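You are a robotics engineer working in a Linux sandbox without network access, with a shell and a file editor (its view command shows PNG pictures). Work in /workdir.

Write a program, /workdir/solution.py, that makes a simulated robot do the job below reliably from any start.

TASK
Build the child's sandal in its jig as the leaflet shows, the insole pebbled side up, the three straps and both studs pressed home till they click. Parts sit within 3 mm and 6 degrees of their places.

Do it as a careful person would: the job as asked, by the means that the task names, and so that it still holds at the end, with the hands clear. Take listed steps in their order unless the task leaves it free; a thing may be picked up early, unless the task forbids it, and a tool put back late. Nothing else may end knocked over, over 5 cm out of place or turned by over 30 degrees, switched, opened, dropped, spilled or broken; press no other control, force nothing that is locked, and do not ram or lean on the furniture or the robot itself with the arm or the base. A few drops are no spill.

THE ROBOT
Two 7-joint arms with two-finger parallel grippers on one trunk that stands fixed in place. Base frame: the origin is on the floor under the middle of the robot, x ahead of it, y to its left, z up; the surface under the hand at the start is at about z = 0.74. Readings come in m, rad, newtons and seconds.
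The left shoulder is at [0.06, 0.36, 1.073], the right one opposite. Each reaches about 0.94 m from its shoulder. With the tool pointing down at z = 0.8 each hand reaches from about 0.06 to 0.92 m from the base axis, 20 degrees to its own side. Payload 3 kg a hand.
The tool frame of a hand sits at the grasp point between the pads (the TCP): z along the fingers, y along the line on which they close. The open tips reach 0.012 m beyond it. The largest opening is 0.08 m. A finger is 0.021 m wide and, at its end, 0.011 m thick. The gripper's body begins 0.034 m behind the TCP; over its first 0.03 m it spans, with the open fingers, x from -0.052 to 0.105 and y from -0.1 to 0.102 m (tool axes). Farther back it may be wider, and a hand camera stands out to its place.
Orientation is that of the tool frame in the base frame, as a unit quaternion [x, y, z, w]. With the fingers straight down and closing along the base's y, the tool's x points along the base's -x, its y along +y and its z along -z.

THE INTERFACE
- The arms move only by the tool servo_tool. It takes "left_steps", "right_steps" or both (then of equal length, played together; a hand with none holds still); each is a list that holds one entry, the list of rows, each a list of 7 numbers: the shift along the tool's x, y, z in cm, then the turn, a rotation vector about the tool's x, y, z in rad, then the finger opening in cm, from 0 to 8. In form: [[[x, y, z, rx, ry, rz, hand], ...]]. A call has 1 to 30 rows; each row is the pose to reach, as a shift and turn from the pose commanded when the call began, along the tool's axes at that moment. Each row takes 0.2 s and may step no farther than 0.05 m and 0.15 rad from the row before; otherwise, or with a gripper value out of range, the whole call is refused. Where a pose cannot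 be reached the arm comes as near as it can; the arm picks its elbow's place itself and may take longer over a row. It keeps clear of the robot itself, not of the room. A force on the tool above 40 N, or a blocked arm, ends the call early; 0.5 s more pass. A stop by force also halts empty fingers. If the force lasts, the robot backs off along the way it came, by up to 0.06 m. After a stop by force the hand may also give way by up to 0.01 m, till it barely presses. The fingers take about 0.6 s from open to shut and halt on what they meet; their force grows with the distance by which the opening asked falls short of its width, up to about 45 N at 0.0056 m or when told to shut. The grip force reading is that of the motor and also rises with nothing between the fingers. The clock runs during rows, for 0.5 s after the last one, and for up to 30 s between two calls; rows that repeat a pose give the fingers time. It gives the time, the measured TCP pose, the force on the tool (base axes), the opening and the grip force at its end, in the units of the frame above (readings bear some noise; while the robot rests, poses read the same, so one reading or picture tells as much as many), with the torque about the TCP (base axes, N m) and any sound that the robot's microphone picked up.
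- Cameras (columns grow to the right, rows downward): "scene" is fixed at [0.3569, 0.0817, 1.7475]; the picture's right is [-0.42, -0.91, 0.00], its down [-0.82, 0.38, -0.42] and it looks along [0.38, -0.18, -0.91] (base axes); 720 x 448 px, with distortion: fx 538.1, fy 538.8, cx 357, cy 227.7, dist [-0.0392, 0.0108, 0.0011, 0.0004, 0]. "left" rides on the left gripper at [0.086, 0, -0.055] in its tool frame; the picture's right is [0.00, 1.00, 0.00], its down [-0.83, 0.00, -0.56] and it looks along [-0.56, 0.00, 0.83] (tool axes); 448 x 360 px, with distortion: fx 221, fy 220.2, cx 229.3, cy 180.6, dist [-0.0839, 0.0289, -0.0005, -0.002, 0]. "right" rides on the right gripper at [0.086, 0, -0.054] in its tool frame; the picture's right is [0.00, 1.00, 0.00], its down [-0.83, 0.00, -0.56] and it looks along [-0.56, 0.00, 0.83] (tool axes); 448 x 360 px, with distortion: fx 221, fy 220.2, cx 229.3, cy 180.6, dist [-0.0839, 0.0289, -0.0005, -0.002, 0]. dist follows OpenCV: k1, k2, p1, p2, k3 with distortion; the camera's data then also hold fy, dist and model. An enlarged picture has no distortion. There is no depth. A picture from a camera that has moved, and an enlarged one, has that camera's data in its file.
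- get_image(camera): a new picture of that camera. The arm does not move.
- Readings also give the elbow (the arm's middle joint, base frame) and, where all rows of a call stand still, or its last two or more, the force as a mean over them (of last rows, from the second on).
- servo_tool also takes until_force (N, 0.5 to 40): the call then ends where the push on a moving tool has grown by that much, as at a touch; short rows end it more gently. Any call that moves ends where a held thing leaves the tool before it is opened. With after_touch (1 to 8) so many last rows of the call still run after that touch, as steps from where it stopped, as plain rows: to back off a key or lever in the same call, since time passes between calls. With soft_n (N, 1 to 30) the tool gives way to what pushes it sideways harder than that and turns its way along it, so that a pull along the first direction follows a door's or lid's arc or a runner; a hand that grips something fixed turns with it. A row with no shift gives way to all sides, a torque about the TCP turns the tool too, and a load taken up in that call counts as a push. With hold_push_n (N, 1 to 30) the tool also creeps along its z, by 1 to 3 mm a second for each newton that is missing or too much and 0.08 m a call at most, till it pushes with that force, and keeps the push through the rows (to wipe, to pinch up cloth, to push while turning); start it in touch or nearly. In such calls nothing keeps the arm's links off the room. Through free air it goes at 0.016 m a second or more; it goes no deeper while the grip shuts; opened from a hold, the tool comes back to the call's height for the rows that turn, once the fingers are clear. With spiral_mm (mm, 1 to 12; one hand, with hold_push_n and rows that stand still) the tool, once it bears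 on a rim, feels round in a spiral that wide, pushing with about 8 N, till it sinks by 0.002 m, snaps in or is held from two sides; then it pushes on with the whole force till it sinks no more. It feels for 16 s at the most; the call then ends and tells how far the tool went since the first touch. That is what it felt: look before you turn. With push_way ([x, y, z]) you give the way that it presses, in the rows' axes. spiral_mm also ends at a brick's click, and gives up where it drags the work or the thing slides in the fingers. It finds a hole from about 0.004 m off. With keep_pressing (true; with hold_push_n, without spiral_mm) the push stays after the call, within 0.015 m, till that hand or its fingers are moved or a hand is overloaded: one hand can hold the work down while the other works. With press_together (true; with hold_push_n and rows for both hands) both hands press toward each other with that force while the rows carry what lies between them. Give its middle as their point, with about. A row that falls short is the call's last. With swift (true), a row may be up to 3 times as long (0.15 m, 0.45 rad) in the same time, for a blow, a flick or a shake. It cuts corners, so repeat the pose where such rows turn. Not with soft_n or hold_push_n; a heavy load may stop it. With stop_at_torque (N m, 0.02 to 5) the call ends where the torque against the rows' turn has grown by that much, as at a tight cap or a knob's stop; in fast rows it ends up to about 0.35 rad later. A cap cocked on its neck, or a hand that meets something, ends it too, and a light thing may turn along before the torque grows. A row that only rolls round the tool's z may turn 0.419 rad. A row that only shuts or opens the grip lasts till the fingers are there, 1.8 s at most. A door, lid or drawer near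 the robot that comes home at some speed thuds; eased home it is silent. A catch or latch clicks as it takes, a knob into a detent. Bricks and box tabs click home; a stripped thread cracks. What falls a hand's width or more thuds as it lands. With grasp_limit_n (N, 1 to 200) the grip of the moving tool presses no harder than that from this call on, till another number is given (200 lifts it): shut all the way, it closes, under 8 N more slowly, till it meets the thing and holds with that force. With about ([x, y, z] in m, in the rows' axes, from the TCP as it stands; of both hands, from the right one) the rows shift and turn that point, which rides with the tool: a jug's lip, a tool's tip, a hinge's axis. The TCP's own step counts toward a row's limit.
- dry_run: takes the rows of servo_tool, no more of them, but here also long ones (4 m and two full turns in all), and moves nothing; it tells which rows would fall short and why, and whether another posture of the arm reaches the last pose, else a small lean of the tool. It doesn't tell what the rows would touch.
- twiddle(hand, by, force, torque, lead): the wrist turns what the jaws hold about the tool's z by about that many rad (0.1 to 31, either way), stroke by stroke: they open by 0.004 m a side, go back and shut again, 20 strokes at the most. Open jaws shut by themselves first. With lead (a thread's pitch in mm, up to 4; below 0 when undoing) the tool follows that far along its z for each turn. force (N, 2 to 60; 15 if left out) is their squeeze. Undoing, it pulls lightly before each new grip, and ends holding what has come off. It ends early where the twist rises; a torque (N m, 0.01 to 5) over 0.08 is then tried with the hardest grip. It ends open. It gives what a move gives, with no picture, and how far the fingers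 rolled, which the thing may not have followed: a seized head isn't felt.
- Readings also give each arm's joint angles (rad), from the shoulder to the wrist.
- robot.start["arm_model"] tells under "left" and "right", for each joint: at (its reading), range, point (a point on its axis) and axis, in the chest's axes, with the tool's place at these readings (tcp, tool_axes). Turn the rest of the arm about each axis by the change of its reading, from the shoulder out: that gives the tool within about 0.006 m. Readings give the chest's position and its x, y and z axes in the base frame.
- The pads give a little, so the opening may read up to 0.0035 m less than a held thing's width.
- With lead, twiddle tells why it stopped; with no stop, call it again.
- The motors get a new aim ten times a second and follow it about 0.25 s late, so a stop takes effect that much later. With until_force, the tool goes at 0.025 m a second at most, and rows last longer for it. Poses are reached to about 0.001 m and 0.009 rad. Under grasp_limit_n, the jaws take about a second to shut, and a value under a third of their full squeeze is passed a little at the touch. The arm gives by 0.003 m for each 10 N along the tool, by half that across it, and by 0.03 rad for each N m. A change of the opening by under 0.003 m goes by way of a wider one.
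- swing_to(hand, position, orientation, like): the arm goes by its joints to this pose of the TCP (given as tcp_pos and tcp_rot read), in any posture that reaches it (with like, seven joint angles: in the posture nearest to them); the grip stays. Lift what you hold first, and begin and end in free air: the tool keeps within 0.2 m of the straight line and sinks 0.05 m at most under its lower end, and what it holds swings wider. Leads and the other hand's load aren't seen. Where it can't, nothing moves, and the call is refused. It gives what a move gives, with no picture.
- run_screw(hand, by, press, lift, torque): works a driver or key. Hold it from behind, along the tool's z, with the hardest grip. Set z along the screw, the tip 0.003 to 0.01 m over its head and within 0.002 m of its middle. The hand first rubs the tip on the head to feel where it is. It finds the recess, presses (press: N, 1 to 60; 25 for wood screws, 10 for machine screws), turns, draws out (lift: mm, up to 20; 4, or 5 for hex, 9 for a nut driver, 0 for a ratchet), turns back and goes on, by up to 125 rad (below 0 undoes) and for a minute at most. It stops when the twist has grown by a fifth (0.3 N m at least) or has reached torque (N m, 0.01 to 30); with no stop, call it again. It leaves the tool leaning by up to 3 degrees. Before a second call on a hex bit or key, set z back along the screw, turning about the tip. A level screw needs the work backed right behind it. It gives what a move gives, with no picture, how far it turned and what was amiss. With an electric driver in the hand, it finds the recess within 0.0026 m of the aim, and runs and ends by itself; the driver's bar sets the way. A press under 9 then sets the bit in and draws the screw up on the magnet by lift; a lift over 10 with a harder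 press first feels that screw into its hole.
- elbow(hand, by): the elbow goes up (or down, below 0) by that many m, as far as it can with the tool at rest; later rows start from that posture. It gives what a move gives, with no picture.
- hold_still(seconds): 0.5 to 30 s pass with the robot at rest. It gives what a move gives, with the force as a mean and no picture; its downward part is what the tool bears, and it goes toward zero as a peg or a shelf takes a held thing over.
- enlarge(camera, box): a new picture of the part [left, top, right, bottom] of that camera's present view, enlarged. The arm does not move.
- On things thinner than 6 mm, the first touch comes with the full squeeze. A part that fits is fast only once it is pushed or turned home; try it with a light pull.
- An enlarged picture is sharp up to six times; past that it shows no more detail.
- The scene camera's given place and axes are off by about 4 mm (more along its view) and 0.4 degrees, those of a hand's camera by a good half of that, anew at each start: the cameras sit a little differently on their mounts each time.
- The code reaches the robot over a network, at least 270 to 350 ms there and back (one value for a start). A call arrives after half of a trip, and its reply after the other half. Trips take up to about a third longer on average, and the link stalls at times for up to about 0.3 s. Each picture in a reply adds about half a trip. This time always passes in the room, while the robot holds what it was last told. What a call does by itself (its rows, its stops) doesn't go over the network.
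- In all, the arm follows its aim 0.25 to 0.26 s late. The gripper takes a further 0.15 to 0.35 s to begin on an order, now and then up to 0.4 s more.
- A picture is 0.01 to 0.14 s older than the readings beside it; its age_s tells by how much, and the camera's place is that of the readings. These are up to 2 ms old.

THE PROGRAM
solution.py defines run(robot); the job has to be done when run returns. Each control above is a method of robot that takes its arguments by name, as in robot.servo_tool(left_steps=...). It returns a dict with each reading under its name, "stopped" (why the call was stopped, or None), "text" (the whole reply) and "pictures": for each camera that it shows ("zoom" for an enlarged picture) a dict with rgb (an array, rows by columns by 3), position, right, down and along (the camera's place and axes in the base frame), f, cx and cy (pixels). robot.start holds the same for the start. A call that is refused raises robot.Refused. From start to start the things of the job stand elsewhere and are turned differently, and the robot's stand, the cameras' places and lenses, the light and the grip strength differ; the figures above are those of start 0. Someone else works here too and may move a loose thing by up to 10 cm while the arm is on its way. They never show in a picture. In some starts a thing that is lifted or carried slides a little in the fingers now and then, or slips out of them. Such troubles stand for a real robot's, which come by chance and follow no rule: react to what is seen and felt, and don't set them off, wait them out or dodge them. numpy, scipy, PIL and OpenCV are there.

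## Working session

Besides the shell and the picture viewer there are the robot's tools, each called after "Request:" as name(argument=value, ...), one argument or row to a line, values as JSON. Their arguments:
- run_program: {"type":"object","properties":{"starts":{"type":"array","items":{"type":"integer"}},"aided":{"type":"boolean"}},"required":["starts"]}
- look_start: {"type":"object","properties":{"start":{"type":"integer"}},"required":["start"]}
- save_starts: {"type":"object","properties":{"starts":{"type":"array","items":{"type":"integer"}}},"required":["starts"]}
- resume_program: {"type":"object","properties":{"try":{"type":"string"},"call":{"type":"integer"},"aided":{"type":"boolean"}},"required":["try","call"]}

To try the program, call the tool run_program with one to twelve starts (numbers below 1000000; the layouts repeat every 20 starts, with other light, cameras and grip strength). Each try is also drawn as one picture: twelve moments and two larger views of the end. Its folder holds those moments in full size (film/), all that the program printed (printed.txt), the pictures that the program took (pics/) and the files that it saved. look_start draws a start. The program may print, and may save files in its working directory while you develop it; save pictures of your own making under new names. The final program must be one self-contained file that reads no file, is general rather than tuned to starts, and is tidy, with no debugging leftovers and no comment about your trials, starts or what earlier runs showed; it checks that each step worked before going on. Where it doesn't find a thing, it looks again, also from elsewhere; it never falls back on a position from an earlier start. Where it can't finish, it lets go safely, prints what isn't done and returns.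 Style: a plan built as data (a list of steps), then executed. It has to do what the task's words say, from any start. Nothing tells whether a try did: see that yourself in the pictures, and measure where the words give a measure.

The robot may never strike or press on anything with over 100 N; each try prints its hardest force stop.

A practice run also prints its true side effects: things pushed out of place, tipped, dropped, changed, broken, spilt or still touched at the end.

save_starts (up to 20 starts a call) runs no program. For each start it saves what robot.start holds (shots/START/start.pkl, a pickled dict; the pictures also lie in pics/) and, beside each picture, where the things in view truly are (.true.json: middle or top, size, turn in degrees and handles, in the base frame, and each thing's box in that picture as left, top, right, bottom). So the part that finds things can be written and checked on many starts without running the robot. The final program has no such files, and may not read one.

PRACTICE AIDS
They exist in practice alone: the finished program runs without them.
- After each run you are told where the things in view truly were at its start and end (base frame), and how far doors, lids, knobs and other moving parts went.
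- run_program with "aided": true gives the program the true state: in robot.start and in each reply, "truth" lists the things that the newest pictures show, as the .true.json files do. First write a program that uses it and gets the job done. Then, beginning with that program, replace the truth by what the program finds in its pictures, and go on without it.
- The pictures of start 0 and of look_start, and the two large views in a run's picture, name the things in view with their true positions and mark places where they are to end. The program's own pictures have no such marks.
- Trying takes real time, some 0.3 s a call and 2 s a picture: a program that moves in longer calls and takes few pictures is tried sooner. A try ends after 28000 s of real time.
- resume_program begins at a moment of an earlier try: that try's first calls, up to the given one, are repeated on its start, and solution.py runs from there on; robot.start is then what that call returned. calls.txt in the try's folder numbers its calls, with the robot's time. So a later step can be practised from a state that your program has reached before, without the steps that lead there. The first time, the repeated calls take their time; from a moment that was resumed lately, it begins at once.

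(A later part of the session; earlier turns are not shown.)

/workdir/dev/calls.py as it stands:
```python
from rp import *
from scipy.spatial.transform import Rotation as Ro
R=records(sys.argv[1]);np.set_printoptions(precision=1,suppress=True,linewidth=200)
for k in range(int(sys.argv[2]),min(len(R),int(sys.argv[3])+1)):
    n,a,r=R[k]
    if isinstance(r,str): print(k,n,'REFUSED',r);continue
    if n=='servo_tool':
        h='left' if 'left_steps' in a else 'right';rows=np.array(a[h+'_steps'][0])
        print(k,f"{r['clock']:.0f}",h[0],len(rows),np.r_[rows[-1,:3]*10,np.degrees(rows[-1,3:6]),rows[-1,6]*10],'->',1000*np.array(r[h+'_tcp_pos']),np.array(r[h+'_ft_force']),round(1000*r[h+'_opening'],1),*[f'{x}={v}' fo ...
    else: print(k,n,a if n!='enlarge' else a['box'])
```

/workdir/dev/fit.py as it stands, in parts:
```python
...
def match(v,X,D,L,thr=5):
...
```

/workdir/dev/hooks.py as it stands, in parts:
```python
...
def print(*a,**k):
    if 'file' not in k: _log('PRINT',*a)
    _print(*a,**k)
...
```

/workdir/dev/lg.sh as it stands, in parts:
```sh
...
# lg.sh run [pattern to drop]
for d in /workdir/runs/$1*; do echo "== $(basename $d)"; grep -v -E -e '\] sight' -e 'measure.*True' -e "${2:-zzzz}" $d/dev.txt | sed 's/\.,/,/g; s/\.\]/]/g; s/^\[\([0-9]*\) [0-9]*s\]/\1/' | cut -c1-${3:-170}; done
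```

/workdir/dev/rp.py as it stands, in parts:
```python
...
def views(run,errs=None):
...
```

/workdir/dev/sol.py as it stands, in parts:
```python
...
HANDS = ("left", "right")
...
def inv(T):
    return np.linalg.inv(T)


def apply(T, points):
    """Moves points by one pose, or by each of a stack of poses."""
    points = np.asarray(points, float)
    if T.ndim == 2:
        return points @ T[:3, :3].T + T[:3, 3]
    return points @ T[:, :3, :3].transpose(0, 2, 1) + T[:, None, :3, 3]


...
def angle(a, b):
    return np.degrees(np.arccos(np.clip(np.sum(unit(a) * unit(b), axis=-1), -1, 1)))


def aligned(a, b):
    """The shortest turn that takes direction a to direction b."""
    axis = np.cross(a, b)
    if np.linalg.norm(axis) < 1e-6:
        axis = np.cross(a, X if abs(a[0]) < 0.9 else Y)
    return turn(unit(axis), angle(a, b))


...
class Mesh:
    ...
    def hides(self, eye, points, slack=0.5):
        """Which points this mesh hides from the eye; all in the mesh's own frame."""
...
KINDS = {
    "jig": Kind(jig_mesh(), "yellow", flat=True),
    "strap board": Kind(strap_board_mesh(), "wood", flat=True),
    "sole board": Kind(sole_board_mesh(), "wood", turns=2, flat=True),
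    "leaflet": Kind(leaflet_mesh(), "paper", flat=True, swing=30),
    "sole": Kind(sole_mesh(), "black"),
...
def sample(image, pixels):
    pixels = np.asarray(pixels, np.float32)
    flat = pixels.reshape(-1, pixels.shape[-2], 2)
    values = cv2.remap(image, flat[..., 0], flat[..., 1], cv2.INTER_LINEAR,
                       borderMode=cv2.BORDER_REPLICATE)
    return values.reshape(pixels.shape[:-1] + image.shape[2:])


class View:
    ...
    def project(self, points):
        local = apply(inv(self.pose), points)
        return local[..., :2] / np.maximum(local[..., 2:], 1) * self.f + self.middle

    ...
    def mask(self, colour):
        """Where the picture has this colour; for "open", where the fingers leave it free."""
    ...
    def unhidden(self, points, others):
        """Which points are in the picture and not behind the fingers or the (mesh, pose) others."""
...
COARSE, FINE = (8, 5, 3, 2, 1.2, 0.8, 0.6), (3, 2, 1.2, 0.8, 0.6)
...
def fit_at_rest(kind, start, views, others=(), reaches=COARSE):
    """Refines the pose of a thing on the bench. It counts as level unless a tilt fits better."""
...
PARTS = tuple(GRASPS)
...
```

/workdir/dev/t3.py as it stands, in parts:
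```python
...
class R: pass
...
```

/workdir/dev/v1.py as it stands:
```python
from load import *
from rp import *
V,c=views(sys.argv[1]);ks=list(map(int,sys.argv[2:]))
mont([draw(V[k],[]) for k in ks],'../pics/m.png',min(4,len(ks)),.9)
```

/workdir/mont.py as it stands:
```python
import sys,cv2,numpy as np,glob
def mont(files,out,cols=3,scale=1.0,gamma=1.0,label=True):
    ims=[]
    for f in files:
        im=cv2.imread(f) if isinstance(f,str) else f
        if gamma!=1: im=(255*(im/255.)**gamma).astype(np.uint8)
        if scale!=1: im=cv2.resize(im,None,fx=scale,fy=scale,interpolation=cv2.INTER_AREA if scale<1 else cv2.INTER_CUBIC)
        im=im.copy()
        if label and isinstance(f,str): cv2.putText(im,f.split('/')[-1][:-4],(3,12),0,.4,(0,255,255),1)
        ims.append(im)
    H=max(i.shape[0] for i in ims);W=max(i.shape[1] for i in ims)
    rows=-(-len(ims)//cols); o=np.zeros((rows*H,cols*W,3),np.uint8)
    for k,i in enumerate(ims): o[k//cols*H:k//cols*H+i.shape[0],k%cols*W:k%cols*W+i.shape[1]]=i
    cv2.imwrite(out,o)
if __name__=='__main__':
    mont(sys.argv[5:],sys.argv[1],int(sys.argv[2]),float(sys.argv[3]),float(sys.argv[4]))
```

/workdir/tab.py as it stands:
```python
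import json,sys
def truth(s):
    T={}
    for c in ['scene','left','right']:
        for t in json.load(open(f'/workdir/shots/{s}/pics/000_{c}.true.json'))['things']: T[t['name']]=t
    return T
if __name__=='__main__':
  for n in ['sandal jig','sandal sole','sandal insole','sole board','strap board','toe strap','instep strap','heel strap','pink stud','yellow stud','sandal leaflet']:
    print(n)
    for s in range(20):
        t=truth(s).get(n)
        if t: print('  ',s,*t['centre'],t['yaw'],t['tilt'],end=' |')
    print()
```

View /workdir/pics/m.png

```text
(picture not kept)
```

```bash
cd /workdir/dev; for s in 6 12 9; do echo; echo "start $s"; grep -E 'picked|hold|PRINT|SOUND|STOP|PRESS|stage' ../runs/015_start$s/dev.txt | grep -v 'no hand' | sed 's/\[\([0-9]*\) [0-9]*s\]/\1/' | cut -c1-60 | awk '/picked/{printf "\n%s %s %s: ",$1,$3,$4; next} /hold/{printf "%s/%s %s %s| ",$3,$4,$5,$6; next} /PRINT/{next} {printf " <%s>",$0}'; done; echo; python3 calls.py 015_start12 95 104 | cut -c1-150; python3 calls.py 015_start6 158 167 | cut -c1-150
```

```text
start 6

68 sole 58.50: 0.49/0.69 0.86 0.54| 0.61/0.66 0.45 0.39| 
109 cushion 28.80: 0.80/0.86 0.71 0.60| 0.71/0.88 0.96 0.72| 
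147 shank 14.70: 0.56/0.72 1.08 0.42| 0.40/0.53 0.88 0.55|  <165 STOP stopped in row 2 (right hand): the force on the too>
183 ring 29.00: 0.52/0.78 1.12 0.34| 0.54/0.80 1.01 0.49| 
223 core 15.50:  <225 STOP stopped (left hand): the held thing left the tool; >
start 12

64 sole 58.20: 0.55/0.67 0.79 0.28| 0.60/0.67 0.59 0.28| 
104 cushion 28.90:  <106 STOP stopped (right hand): the held thing left the tool;>
133 cushion 28.60: 0.80/0.85 0.65 1.25| 0.84/0.86 0.56 1.05| 
162 shank 14.80: 0.86/0.90 0.41 0.62| 0.85/0.82 0.55 0.44| 
198 ring 29.40: 0.75/0.80 0.58 0.56| 0.76/0.80 0.62 0.51| 
235 core 15.50:  <237 STOP stopped (left hand): the held thing left the tool; >
263 core 15.40: 0.68/0.94 0.98 3.42| 0.73/0.93 0.41 3.42| 
305 insole 49.10: 0.88/0.92 0.47 0.62| 0.91/0.94 0.43 0.46| 
343 toe strap: 0.81/0.81 0.44 1.94| 0.80/0.57 2.40 2.17|  <357 SOUND heard: snap>
380 instep strap: 0.34/0.82 3.24 0.74| 0.81/0.83 0.54 0.23|  <395 SOUND heard: snap>
416 heel strap: 0.33/0.86 3.16 4.91| 0.81/0.84 0.41 0.06|  <432 SOUND heard: snap>
453 pink stud: 0.82/0.84 0.40 0.51| 0.83/0.86 0.47 0.89|  <465 SOUND heard: snap>
491 yellow stud: 0.67/0.53 0.61 11.17| 0.69/0.49 0.21 7.39|  <503 SOUND heard: snap>
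start 9

80 sole 58.40: 0.77/0.79 0.00 0.27| 0.80/0.81 0.17 0.08| 
118 cushion 28.70: 0.89/0.86 0.65 0.99| 0.90/0.87 0.42 1.16| 
157 shank 14.60: 0.82/0.86 0.47 0.12| 0.60/0.62 0.33 0.10| 
193 ring 29.40: 0.42/0.81 1.44 2.67| 0.64/0.80 0.53 2.80| 
258 core 15.60: 0.76/0.94 0.44 0.80| 0.79/0.94 0.38 1.15| 
297 insole 49.20: 0.89/0.92 0.53 0.70| 0.91/0.93 0.52 0.43| 
336 toe strap: 0.77/0.57 1.21 1.87| 0.78/0.52 1.50 1.62|  <350 SOUND heard: snap>
371 instep strap: 0.78/0.80 0.10 0.87| 0.80/0.80 0.32 0.29|  <386 SOUND heard: snap>
408 heel strap: 0.82/0.86 0.49 0.59| 0.84/0.87 0.34 0.35|  <423 SOUND heard: snap>
444 pink stud: 0.78/0.82 0.65 0.72| 0.91/0.92 0.29 1.16|  <455 SOUND heard: snap>
480 yellow stud: 0.74/0.86 0.69 1.76| 0.75/0.86 0.37 1.75|  <492 SOUND heard: snap>
95 enlarge [174, 132, 282, 218]
96 swing_to {'hand': 'right', 'like': [-0.0026050402739068307, 0.43983064799674226, 0.002287895383263279, 2.019624490900965, -0.0016878928598367822, 0
97 enlarge [175, 132, 282, 218]
98 swing_to {'hand': 'right', 'like': [0.03488343006541474, 0.5072335015411584, 0.002526930841573036, 2.01581901924449, -0.002273251297070018, 0.61848
99 215 r 2 [ 0.  0.  0. -0. -0. -0. 38.] -> [ 663.1 -337.1  837.3] [ 0.4 -0.1 -0.6] 38.6 
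100 enlarge [161, 121, 296, 229]
101 219 r 11 [-0.  -0.  52.6 -0.  -0.  -0.  38. ] -> [ 663.1 -336.6  783.5] [-0.3 -0.5  0.4] 38.6 until_force=8 
102 222 r 9 [-0. -0. 12. -0. -0. -0. 38.] -> [ 662.6 -336.8  771.9] [-0.8  0.7 -0.3] 38.6 until_force=6 
103 223 r 2 [-0. -0.  0. -0. -0. -0.  0.] -> [ 662.6 -336.8  772. ] [0.5 0.7 0.3] 28.8 grasp_limit_n=40 
104 225 r 4 [  0.   0. -15.  -0.   0.  -0.   0.] -> [ 662.9 -337.3  787.2] [-0.1  0.2  0. ] 28.9 
158 315 r 3 [ 0.  -0.   2.1 -0.  -0.  -0.   0. ] -> [598.8  20.4 780.4] [-0.2  0.4 -0.1] 14.7 
159 317 r 2 [ 0.  0.  1. -0. -0. -0.  0.] -> [598.8  20.4 780.2] [0.6 1.1 3.9] 14.7 
160 318 r 2 [-0.1  0.1  0.8 -0.  -0.  -0.   0. ] -> [598.9  20.5 780.1] [-0.6  0.   3.8] 14.7 
161 319 r 1 [ 0.1 -0.   0.7 -0.  -0.  -0.   0. ] -> [598.8  20.4 780.1] [0.2 0.2 6.3] 14.7 
162 320 r 1 [-0.   0.   0.7 -0.  -0.  -0.   0. ] -> [598.8  20.4 780.1] [ 0.5 -0.2  7.6] 14.7 
163 321 r 1 [-0.  -0.   0.7 -0.  -0.  -0.   0. ] -> [598.9  20.4 780.1] [-0.2 -0.8  9.1] 14.7 
164 322 r 2 [ 0.  -0.1 -2.7 -0.  -0.  -0.   0. ] -> [598.8  20.4 780.2] [1.6 0.9 3.3] 14.7 
165 324 r 2 [ 0.  -0.   0.  -0.  -0.  -0.  20.2] -> [598.1  19.6 780. ] [-1.5 -0.2  0.9] 19.9 stopped in row 2 (
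166 326 r 6 [ -0.    0.1 -20.   -0.   -0.   -0.   20.2] -> [598.9  20.  799.6] [ 0.  -0.1 -1.7] 19.9 
167 327 r 2 [ -0.1   0.1 -38.8  -0.    0.   -0.   20.2] -> [598.5  20.1 837.9] [ 0.  -0.1  1.2] 19.9 
```

```bash
cd /workdir/dev; for s in 4 11; do grep -E 'measure (ring|shank)|check' ../runs/015_start$s/dev.txt | sed 's/\[\([0-9]*\) [0-9]*s\]/\1/; s/np.float64//g' | cut -c1-110 | head -12; done
```

```text
130 measure shank True (640.0,-295.1,760.1) y0.0 t0.4 [0.95, 0.74] 0.97
161 measure shank True (649.0,19.4,763.0) y-0.1 t0.3 [0.95, 0.96] 1.12
165 measure ring True (559.9,-295.2,760.2) y-9.2 t0.7 [0.77, 0.77] 1.62
198 measure ring False (596.1,16.2,763.7) y89.9 t0.2 [0.2, 0.25] 5.85
203 measure ring False (596.1,16.2,763.7) y89.9 t0.2 [0.62, 0.08] 5.63
219 measure ring False (595.4,19.8,756.2) y-108.0 t98.5 [0.09, 0.02] 4.30
247 measure ring False (612.0,-162.6,760.0) y-8.5 t7.1 [0.0, 0.0] 3.67
260 measure ring False (324.5,239.9,749.3) y16.4 t27.3 [-1, -1] 5.19
277 measure ring False (608.7,10.5,762.6) y17.6 t57.9 [0.05, 0.09] 4.98
295 measure ring False (619.6,-144.7,756.0) y4.5 t52.9 [0.0, 0.01] 3.52
299 measure ring False (612.7,-159.7,761.7) y11.3 t0.0 [0.0, 0.0] 3.35
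307 measure ring False (719.1,640.4,751.7) y-1.0 t40.7 [0.09, 0.1] 4.58
164 measure shank True (689.7,-244.2,759.0) y0.3 t0.7 [0.93, 0.9] 1.03
197 measure shank True (700.0,68.6,763.1) y0.4 t0.0 [0.96, 0.92] 1.26
201 measure ring True (609.9,-244.4,759.3) y-1.0 t0.1 [0.81, 0.84] 1.36
234 measure ring True (645.2,65.3,763.2) y-61.1 t0.2 [0.92, 0.83] 1.68
277 check cushion [0.9775229148610048, 0.9669525308032748] ((0.5446968064470347), (0.49985574139120503))
277 check shank [0.0, 0.0] ((0.8165415467258104), (0.3619475525323653))
281 measure shank False (700.0,68.6,763.7) y0.4 t0.0 [-1, -1] 4.48
286 measure shank False (700.0,68.6,763.7) y0.4 t0.0 [-1, 0.74] 3.99
295 measure shank False (437.5,338.5,752.8) y-13.8 t25.3 [-1, -1] 4.40
299 measure shank False (422.4,346.6,745.7) y63.0 t0.0 [-1, -1] 4.28
308 measure shank False (830.9,-333.9,750.1) y101.0 t37.6 [0.0, 0.01] 5.35
312 measure shank False (806.4,-314.3,759.3) y2.1 t0.0 [0.01, 0.0] 3.77
```

```bash
cd /workdir/dev; grep -E '^\[(38[0-9]|39[0-6]|41[6-9]|42[0-9]|43[0-3]) ' ../runs/015_start12/dev.txt | sed 's/\[\([0-9]*\) [0-9]*s\]/\1/' | cut -c1-100; python3 calls.py 015_start12 104 107 | cut -c1-110; python3 v1.py 015_start4 196 198 201 203; cp ../pics/m.png ../pics/m1.png;  python3 v1.py 015_start11 275 277 279 281; python3 -c "
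import cv2,numpy as np
a=cv2.imread('../pics/m1.png');b=cv2.imread('../pics/m.png');w=min(a.shape[1],b.shape[1]);cv2.imwrite('../pics/m.png',np.vstack([a[:,:w],b[:,:w]]))"
```

```text
380 picked instep strap 23.30
385 hold 0.34 0.82 3.24 0.74
385 load shift [-1.,-0.6,5.5] rot [0.5,-0.6,-0.] open 23.30
387 hold 0.81 0.83 0.54 0.23
387 load shift [0.,-0.1,-0.] rot [0.2,0.,0.3] open 23.30
388 mouth 13.50 12.96 [0.,0.] [-0.1,0.3] [0.6,-0.1,0.] [30.,-10.,-20.]
389 mouth 11.30 11.16 [0.1,-0.] [-0.2,0.1] [-0.2,0.,-0.8] [20.,10.,10.]
390 mouth 9.10 9.16 [0.,-0.] [0.3,-0.] [1.2,0.2,-0.5] [20.,20.,0.]
391 mouth 6.90 6.76 [0.1,0.] [0.2,0.3] [-0.3,0.7,0.6] [0.,0.,-10.]
392 push 6.66 [0.,0.1,-0.5] [10.,0.,-20.] 0
393 push 4.26 [-0.1,1.,0.1] [-10.,10.,-10.] 0
394 push 2.96 [0.5,-0.2,1.6] [-40.,-50.,10.] 0
395 SOUND heard: snap
395 push 1.86 [-3.1,-0.6,9.] [-70.,50.,-20.] 1
396 push 1.86 [-4.1,-0.4,9.5] [-80.,60.,0.] 1
416 picked heel strap 64.80
421 hold 0.33 0.86 3.16 4.91
421 load shift [0.4,-0.1,3.4] rot [0.,4.9,-0.2] open 64.70
425 hold 0.81 0.84 0.41 0.06
425 load shift [-0.,-0.,0.] rot [-0.1,0.,0.1] open 64.70
426 mouth 13.50 13.60 [0.,0.] [-0.1,-0.7] [-0.8,0.2,-0.3] [-20.,-50.,-10.]
427 mouth 11.30 11.60 [-0.1,0.] [-0.1,-0.4] [-0.9,0.,-0.1] [0.,10.,0.]
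428 mouth 9.10 9.20 [-0.2,0.] [-0.1,-0.2] [-0.5,1.1,1.1] [40.,20.,-10.]
429 mouth 6.90 6.60 [-0.2,0.1] [-0.1,-0.2] [0.5,0.4,-0.4] [-10.,10.,30.]
430 push 6.32 [-1.1,0.2,-0.7] [0.,0.,0.] 0
431 push 3.92 [0.4,-0.2,-0.4] [0.,-50.,20.] 0
432 SOUND heard: snap
432 push 2.02 [-2.2,-1.9,3.7] [80.,0.,20.] 1
433 push 1.92 [-3.2,-1.9,7.1] [60.,30.,10.] 1
104 225 r 4 [  0.   0. -15.  -0.   0.  -0.   0.] -> [ 662.9 -337.3  787.2] [-0.1  0.2  0. ] 28.9 
105 226 r 2 [  0.    0.  -38.3  -0.    0.   -0.    0. ] -> [ 663.7 -338.8  824.8] [ 0.1 -0.3 -0.2] 28.8 
106 swing_to {'hand': 'right', 'like': [0.4939836466170632, 0.7640897620976287, 0.0026960335755596473, 1.64974
107 229 r 1 [ 0.1  0.  -7.1  0.  -0.   0.   0. ] -> [666.3 -58.  836.2] [ 0.3 -1.1 -0.3] 0.0 Traceback (most recent call last):
  File "/workdir/dev/v1.py", line 4, in <module>
    mont([draw(V[k],[]) for k in ks],'../pics/m.png',min(4,len(ks)),.9)
               ~^^^
KeyError: 201
```

View /workdir/pics/m.png

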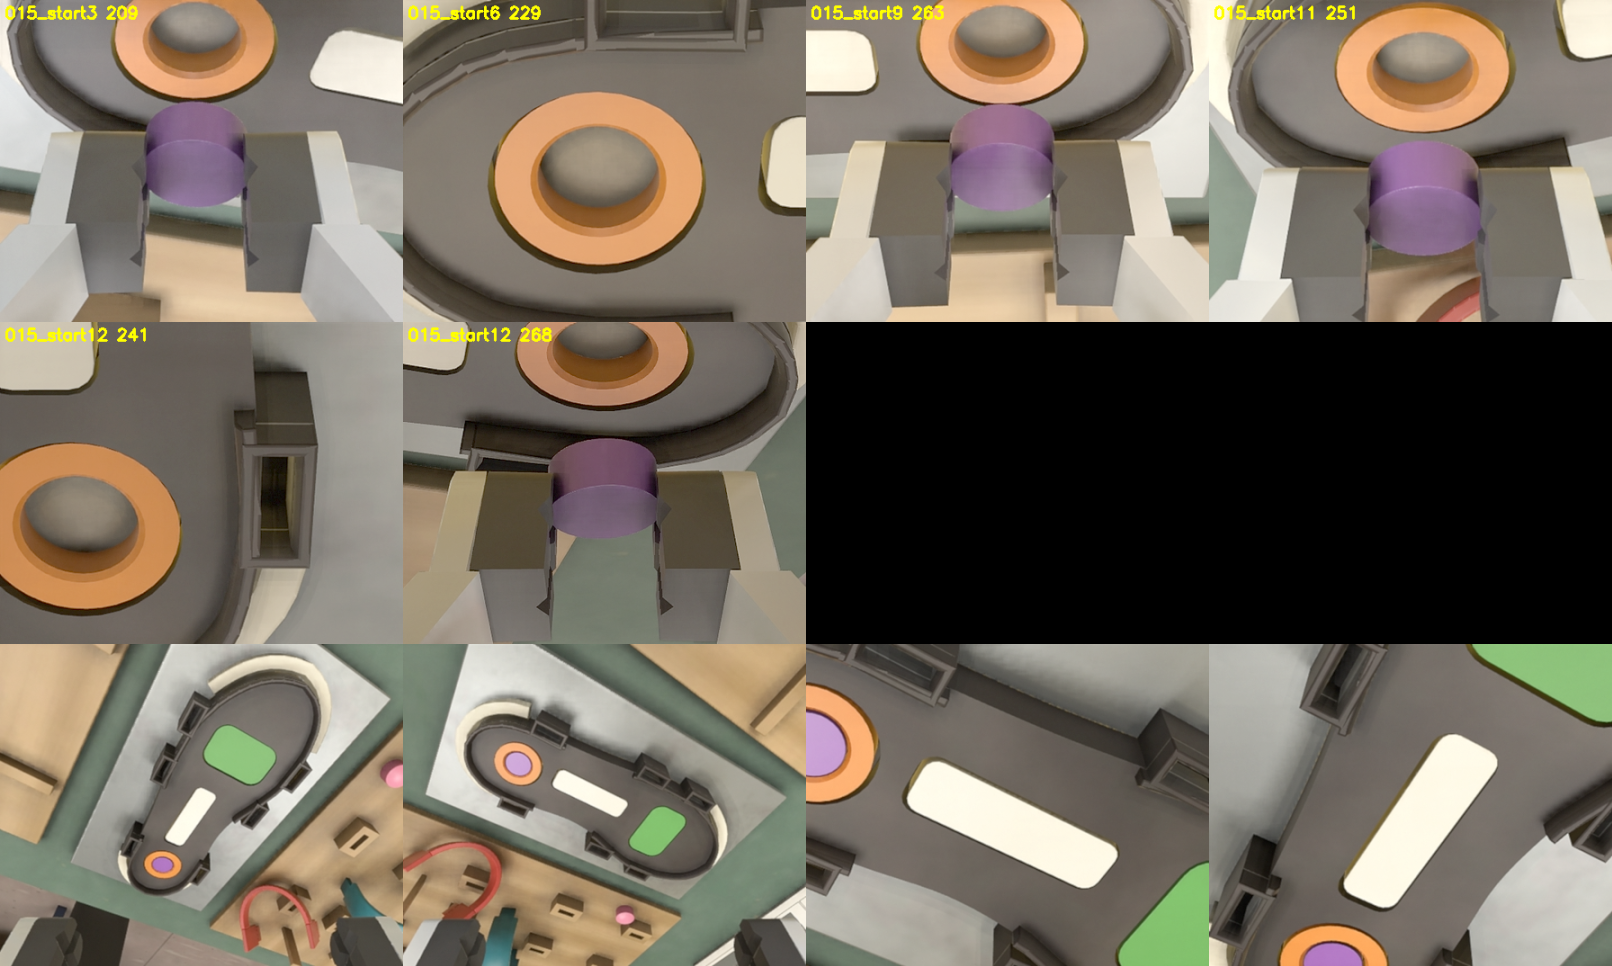

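```bash
cd /workdir/dev; cat >> rp.py <<'E'
def measures(run):
    """(call, name, pose, ok, views, others) of each logged measure"""
    import load as L,re
    d=glob.glob(f'/workdir/runs/{run}*')[0];V,c=views(run);M=[]
    f=open(d+'/meas.pkl','rb')
    while True:
        try: M.append(pickle.load(f))
        except EOFError: break
    logs=[m for m in (re.match(r'\[(\d+) \d+s\] measure (.*) (True|False) ',l) for l in open(d+'/dev.txt')) if m]
    for i,((n0,name,places),m) in enumerate(zip(M,logs)):
        n=int(m[1]);after=M[i+1][2].get(name) if i+1<len(M) else None
        yield n,name,places[name],m[3]=='True',[V[j] for j in V if n0<j<=n],[(L.KINDS[k].mesh,a) for k,a in places.items() if k!=name],places
E
cat > g4.py <<'E'
from load import *
from rp import *
S=[]
for run in sys.argv[1:]:
  bad={}
  for n,name,at,ok,vs,others,_ in measures(run):
    k=KINDS[name]
    if not ok:
        bad[name]=bad.get(name,0)+1
        if bad[name]>2 or name=='core': continue
    at=fit_at_rest(k,at,vs,others,FINE).pose if ok else at
    for v in vs:
        cl=k.mesh.cloud[:800];cl=apply(at,cl[~k.mesh.hides(apply(inv(at),v.eye),cl)]);cl=cl[v.unhidden(cl,others)]
        if len(cl)<10: continue
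        px=v.project(cl);rgb=sample(v.rgb,px).astype(float);lg=np.log((rgb+8)/v.camera.white)
        S.append((run,n,name,ok,float(sample(v.mask(k.colour),px).mean()),np.c_[lg[:,::2]-lg[:,1:2],lg.mean(1)],np.median(rgb,0),v.camera.white))
pickle.dump(S,open('colours.pkl','wb'))
np.set_printoptions(precision=2,suppress=True,linewidth=200)
for name in PARTS:
    T=[s for s in S if s[2]==name]
    if not T: continue
    med=np.array([np.median(s[5],0) for s in T])
    print(name,len(T),'share',np.percentile([s[4] for s in T],[0,10,50]),'min',med.min(0),'max',med.max(0))
    for s in sorted(T,key=lambda s:s[4])[:2]:
        if s[4]<.6: print('    ',s[0],s[1],round(s[4],2),np.median(s[5],0),s[6],s[7])
E
time python3 g4.py 015_start3 015_start4 015_start6 015_start9 015_start11 015_start12
```

```text
sole 30 share [0.42 0.61 0.78] min [ 0.01 -0.09 -0.79] max [ 0.14  0.   -0.35]
     015_start6 56 0.42 [ 0.05 -0.03 -0.35] [58.5 52.  45. ] [91.5 87.  76. ]
     015_start12 56 0.52 [ 0.01 -0.01 -0.36] [68. 62. 57.] [111.  101.   90.5]
insole 8 share [0.98 0.98 0.99] min [-0.43  0.3   0.09] max [-0.36  0.34  0.24]
cushion 29 share [0.   0.73 0.96] min [-0.53 -0.63 -2.19] max [ 0.07 -0.06  0.19]
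     015_start12 112 0.0 [ 0.03 -0.08 -1.47] [20. 15. 10.] [111.  101.   90.5]
     015_start12 112 0.0 [ 0.07 -0.11 -1.27] [26. 21. 15.] [111.  101.   90.5]
shank 30 share [0.   0.16 0.86] min [-0.09 -0.07 -0.39] max [0.07 0.   0.8 ]
     015_start11 281 0.0 [0.07 0.   0.69] [255. 249. 226.] [126.  132.5 120.5]
     015_start11 281 0.0 [0.07 0.   0.69] [255. 250. 227.] [126.  132.5 120.5]
ring 34 share [0.17 0.32 0.87] min [ 0.3  -0.79 -0.41] max [ 0.56 -0.33  0.38]
     015_start9 217 0.17 [ 0.3  -0.34  0.15] [254. 173. 109.] [164.5 154.  141.5]
     015_start9 222 0.23 [ 0.33 -0.34  0.17] [239.5 160.  100. ] [149. 141. 128.]
core 34 share [0.59 0.73 0.87] min [ 0.18  0.33 -0.57] max [0.51 0.65 0.41]
     015_start12 256 0.59 [ 0.38  0.59 -0.01] [108.  64. 109.] [111.  101.   90.5]
toe strap 12 share [0.71 0.73 0.82] min [-0.04 -0.07 -0.  ] max [-0.02 -0.02  0.21]
instep strap 8 share [0.72 0.75 0.91] min [-0.67  0.01 -0.56] max [-0.44  0.08 -0.17]
heel strap 8 share [0.54 0.55 0.86] min [ 0.55 -0.24 -0.76] max [ 0.95  0.01 -0.45]
     015_start12 442 0.54 [ 0.59  0.01 -0.47] [90. 45. 39.] [111.  101.   90.5]
     015_start9 433 0.55 [ 0.55  0.   -0.45] [143.  76.  69.] [164.5 154.  141.5]
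pink stud 8 share [0.68 0.76 0.96] min [0.44 0.14 0.14] max [0.53 0.18 0.25]
yellow stud 10 share [0.9  0.91 0.96] min [ 0.09 -1.46 -0.27] max [ 0.17 -0.99  0.11]
real	1m8.843s
user	1m36.670s
sys	0m6.003s
```

```bash
cd /workdir/dev; cat > g5.py <<'E'
from load import *
from rp import *
np.set_printoptions(precision=2,suppress=True,linewidth=200)
S=pickle.load(open('colours.pkl','rb'))
hue=lambda c:np.log(c[...,::2]/c[...,1:2])
for run in sys.argv[1:]:
  V,c=views(run);jig=pickle.load(open(f'../runs/{run}/meas.pkl','rb'))[2]['jig']
  for h in HANDS:
    pts=apply(jig,[(x,y,0) for x in(-100,-80,-60,60,80,100) for y in(-56,56)]);C=[]
    for n,v in V.items():
        if n<42 and v.camera is c[h]:
            ok=v.unhidden(pts,())
            if ok.any(): C+=list(sample(v.rgb,v.project(pts[ok]))+8.)
    C=np.array(C);p=np.median(C,0)
    out=[]
    for name in('shank','sole','ring'):
        T=[np.median(s[5],0) for s in S if s[0]==run and s[2]==name and s[3] and (s[7]==c[h].white).all()]
        if T: m=np.median(T,0);out.append(f'{name} {m} -> {m[:2]+hue(c[h].white)-hue(p)} {m[2]+np.log(c[h].white.mean()/p.mean()):.2f}')
    print(run[4:],h[0],hue(c[h].white),hue(p),round(np.log(p.mean()/c[h].white.mean()),2),*out)
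E
python3 g5.py 015_start3 015_start4 015_start6 015_start9 015_start11 015_start12
```

```text
start3 l [ 0.04 -0.04] [ 0.01 -0.05] 0.25 sole [ 0.03 -0.01 -0.58] -> [ 0.05 -0.  ] -0.82
start3 r [ 0.   -0.04] [-0.02 -0.04] 0.09 shank [ 0.02 -0.06  0.55] -> [ 0.05 -0.05] 0.46 sole [ 0.05 -0.03 -0.68] -> [ 0.07 -0.02] -0.77 ring [ 0.53 -0.58 -0.2 ] -> [ 0.55 -0.58] -0.29
start4 l [ 0.07 -0.1 ] [ 0.06 -0.15] 0.05 sole [ 0.07 -0.07 -0.73] -> [ 0.07 -0.02] -0.78
start4 r [-0.02 -0.06] [-0.04 -0.06] 0.13 shank [-0.01 -0.02  0.5 ] -> [ 0.01 -0.03] 0.37 ring [ 0.45 -0.54 -0.29] -> [ 0.47 -0.54] -0.42
start6 l [ 0.06 -0.12] [ 0.07 -0.14] 0.16 sole [ 0.06 -0.05 -0.68] -> [ 0.05 -0.03] -0.84
start6 r [ 0.05 -0.14] [ 0.02 -0.14] 0.35 shank [ 0.02 -0.05  0.78] -> [ 0.05 -0.05] 0.43 sole [ 0.06 -0.04 -0.48] -> [ 0.08 -0.03] -0.83 ring [ 0.51 -0.57  0.02] -> [ 0.54 -0.57] -0.33
start9 l [ 0.06 -0.1 ] [ 0.02 -0.11] 0.17 sole [ 0.04 -0.03 -0.69] -> [ 0.07 -0.02] -0.86
start9 r [ 0.07 -0.08] [ 0.05 -0.09] 0.14 shank [-0.04 -0.05  0.49] -> [-0.02 -0.04] 0.35 sole [ 0.06 -0.06 -0.72] -> [ 0.08 -0.05] -0.85 ring [ 0.42 -0.58 -0.19] -> [ 0.44 -0.57] -0.33
start11 l [-0.05 -0.09] [ 0.03 -0.09] 0.21 shank [-0.09 -0.06 -0.34] -> [-0.16 -0.07] -0.55 sole [ 0.14 -0.01 -0.51] -> [ 0.06 -0.02] -0.72
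start11 r [ 0.03 -0.03] [ 0.   -0.03] 0.27 shank [-0.01 -0.04  0.59] -> [ 0.03 -0.04] 0.32 sole [ 0.03 -0.02 -0.55] -> [ 0.06 -0.02] -0.83 ring [ 0.47 -0.68 -0.08] -> [ 0.5  -0.68] -0.35
start12 l [ 0.07 -0.1 ] [ 0.03 -0.14] -0.02 sole [ 0.03 -0.03 -0.76] -> [0.07 0.01] -0.74
start12 r [ 0.09 -0.11] [ 0.05 -0.12] 0.19 shank [-0.01 -0.05  0.59] -> [ 0.04 -0.04] 0.41 sole [ 0.02 -0.02 -0.53] -> [ 0.07 -0.01] -0.72 ring [ 0.48 -0.55 -0.13] -> [ 0.53 -0.54] -0.32
```

```bash
cd /workdir/dev; grep -c 'measure.*False' ../runs/015_start{9,12}/dev.txt; grep -h -E 'measure.*False|PRESS|check' ../runs/015_start{9,12}/dev.txt | sed 's/\[\([0-9]*\) [0-9]*s\]/\1/; s/np.float64//g; s/\(\.[0-9][0-9]\)[0-9]*/\1/g' | cut -c1-80; cat > g6.py <<'E'
from load import *
from scipy.spatial import ConvexHull
np.set_printoptions(precision=2,suppress=True,linewidth=200)
for name in('heel strap','toe strap','instep strap'):
    m=KINDS[name].mesh;com=m.cloud.mean(0);H=ConvexHull(m.points);seen=[]
    for eq in H.equations:
        n=eq[:3]
        if any(angle(n,s)<1 for s in seen): continue
        seen.append(n);d=m.points@n+eq[3];P=m.points[d>-.15];R=aligned(n,Z)[:3,:3];q=(P@R.T)[:,:2]
        try: h=ConvexHull(q)
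        except Exception: continue
        mar=-(h.equations[:,:2]@(R@com)[:2]+h.equations[:,2]).max();ht=-(com@n+eq[3])
        if mar>.5: print(name,'down',n,'tiltY',round(np.degrees(np.arctan2(n[0],-n[2])),1),'margin deg',round(np.degrees(np.arctan2(mar,ht)),1),'h',round(ht,1))
E
python3 g6.py; cat t3.py
```

```text
../runs/015_start9/dev.txt:2
../runs/015_start12/dev.txt:5
217 measure ring False (646.2,-83.1,764.0) y90.0 t0.3 [0.1, 0.31] 4.24
222 measure ring False (646.2,-83.1,764.0) y90.0 t0.3 [0.16, 0.07] 5.39
281 check cushion [0.98, 0.98] ((0.91), (0.38))
281 check shank [0.94, 0.99] ((1.18), (0.22))
281 check ring [0.23, 0.10] ((0.18), (0.40))
285 check core [0.83, 0.99] ((0.20), (0.00))
508 check sole [0.71, 0.60] ((0.40), (0.66))
508 check insole [0.89, 0.85] ((0.43), (0.40))
508 check toe strap [0.71, 0.77] ((1.02), (0.12))
508 check instep strap [0.85, 0.75] ((0.93), (0.04))
508 check heel strap [0.82, 0.74] ((0.49), (0.56))
508 check pink stud [0.91, 0.91] ((0.77), (0.00))
508 check yellow stud [0.87, 0.90] ((0.89), (0.44))
112 measure cushion False (665.1,-53.5,760.4) y0.3 t0.5 [-1, -1] 5.13
117 measure cushion False (665.1,-53.5,760.4) y0.3 t0.5 [-1, -1] 4.68
243 measure core False (549.0,-57.6,760.8) y-41.7 t0.4 [-1, -1] 5.16
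248 measure core False (549.0,-57.6,760.8) y-41.7 t0.4 [-1, -1] 3.94
293 check cushion [0.87, 0.91] ((0.90), (0.07))
293 check shank [0.97, 0.97] ((1.24), (0.26))
293 check ring [0.84, 0.86] ((1.08), (0.15))
293 check core [0.86, 0.94] ((0.92), (0.00))
513 measure yellow stud False (627.8,-32.9,829.8) y150.1 t0.1 [0.4, 0.32] 3.71
522 check sole [0.72, 0.70] ((0.58), (0.65))
522 check insole [0.90, 0.86] ((0.92), (0.12))
522 check toe strap [0.74, 0.82] ((1.05), (0.39))
522 check instep strap [0.81, 0.74] ((0.74), (0.22))
522 check heel strap [0.87, 0.75] ((0.70), (0.49))
522 check pink stud [0.90, 0.92] ((0.85), (0.00))
522 check yellow stud [0.88, 0.89] ((0.94), (0.47))
heel strap down [0.18 0.   0.98] tiltY 169.4 margin deg 47.0 h 17.9
heel strap down [-0.71  0.   -0.7 ] tiltY -45.3 margin deg 37.5 h 18.4
heel strap down [ 1.  0. -0.] tiltY 90.0 margin deg 27.9 h 25.4
toe strap down [0.17 0.4  0.9 ] tiltY 169.4 margin deg 2.1 h 21.4
toe strap down [-0.13 -0.42  0.9 ] tiltY -172.0 margin deg 1.9 h 21.7
toe strap down [-0.13  0.42  0.9 ] tiltY -172.0 margin deg 1.4 h 21.3
toe strap down [-0.  0. -1.] tiltY -0.0 margin deg 12.0 h 29.6
toe strap down [-0.    0.46  0.89] tiltY -180.0 margin deg 8.6 h 21.1
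toe strap down [ 1. -0.  0.] tiltY 90.0 margin deg 53.5 h 10.7
toe strap down [-1. -0. -0.] tiltY -90.0 margin deg 54.7 h 10.3
toe strap down [-0.   -0.46  0.89] tiltY -180.0 margin deg 7.8 h 21.6
toe strap down [0. 0. 1.] tiltY 180.0 margin deg 3.9 h 22.9
instep strap down [-0.28 -0.47  0.84] tiltY -161.7 margin deg 1.7 h 27.5
instep strap down [-0.28  0.47  0.84] tiltY -161.7 margin deg 1.9 h 27.0
instep strap down [ 0.28 -0.47  0.84] tiltY 161.7 margin deg 1.5 h 27.5
instep strap down [0.28 0.47 0.84] tiltY 161.7 margin deg 2.1 h 27.0
instep strap down [0.3  0.45 0.84] tiltY 160.3 margin deg 1.4 h 27.0
instep strap down [-0.3   0.45  0.84] tiltY -160.3 margin deg 1.6 h 27.0
instep strap down [-0. -0. -1.] tiltY -0.0 margin deg 9.8 h 37.2
instep strap down [-1. -0. -0.] tiltY -90.0 margin deg 61.7 h 12.1
instep strap down [ 1. -0.  0.] tiltY 90.0 margin deg 61.9 h 11.9
instep strap down [-0.   -0.59  0.81] tiltY -180.0 margin deg 15.2 h 26.6
instep strap down [ 0. -0.  1.] tiltY 180.0 margin deg 2.8 h 31.1
instep strap down [-0.    0.59  0.81] tiltY -180.0 margin deg 16.3 h 26.0
from load import *
class R: pass
def world(s):
    T=truth(s);W={}
    for n,k in KINDS.items():
        t=T.get(NAMES.get(n,'sandal leaflet' if n=='leaflet' else n))
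        if not t: continue
        m=k.mesh;c=(m.points.min(0)+m.points.max(0))/2
        R=turn(Z,t['yaw']+90)@(turn(Y,-t['tilt']) if n=='heel strap' else np.eye(4))
        W[n]=pose(1000*np.array(t['centre']))@R@pose(-c)
        if not t['tilt'] and n not in('heel strap',):
            z=apply(W[n],m.points)[:,2].min();sup=min((740,748,756,758),key=lambda v:abs(v-z));W[n]=shift(z=sup-z)@W[n]
    return W
if __name__=='__main__':
  print({n:len(g) for n,g in GRASPS.items()},len(FINGER_SKIN),len(BODY_SKIN))
  for s in map(int,sys.argv[1:]):
    d=pickle.load(open(f'/workdir/shots/{s}/start.pkl','rb'));hands=[Hand(None,d,h) for h in HANDS];W=world(s);J=W['jig']
    G={'sole':J,**{n:J@shift(*POCKETS[n],8) for n in ('cushion','shank','ring')},'core':J@shift(*POCKETS['ring'],8),'insole':J@shift(z=16),**{n:J@shift(*SOCKETS[n],RIM) for n in('toe strap','instep strap','heel strap')}}
    G['pink stud']=G['toe strap']@shift(z=33.5);G['yellow stud']=G['instep strap']@shift(z=49.3)
    out=[]
    for n,g in G.items():
        t=time.time();rel=Relief([(KINDS[k].mesh,a) for k,a in W.items() if k!=n]);tw=KINDS[n].twins()
        pk=Access(hands,rel,GRASPS[n],W[n]@tw,PICK_GAP);pt=Access(hands,rel,GRASPS[n],g@tw,0,6.5 if n in('cushion','shank','ring','core') else 1)
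        tot=(pk.best+pt.best);c=join(hands,GRASPS[n],W[n],pk,pt,True)
        out.append(f"{n[:6]} {tot.min():.1f}{c.hand.side[0]}"+(f"[{pk.best.min():.1f},{pt.best.min():.1f}]" if tot.min()>7 else f" {angle((W[n]@c.grasp.tool)[:3,2],-Z):.0f}/{angle((c.goal@c.grasp.tool)[:3,2],-Z):.0f}"+(f" l{c.lift:.1f}" if c.lift>0 else ''))+(f' {time.time()-t:.1f}s' if time.time()-t>1.5 else ''))
        W[n]=g
    print(s,' | '.join(out))
```

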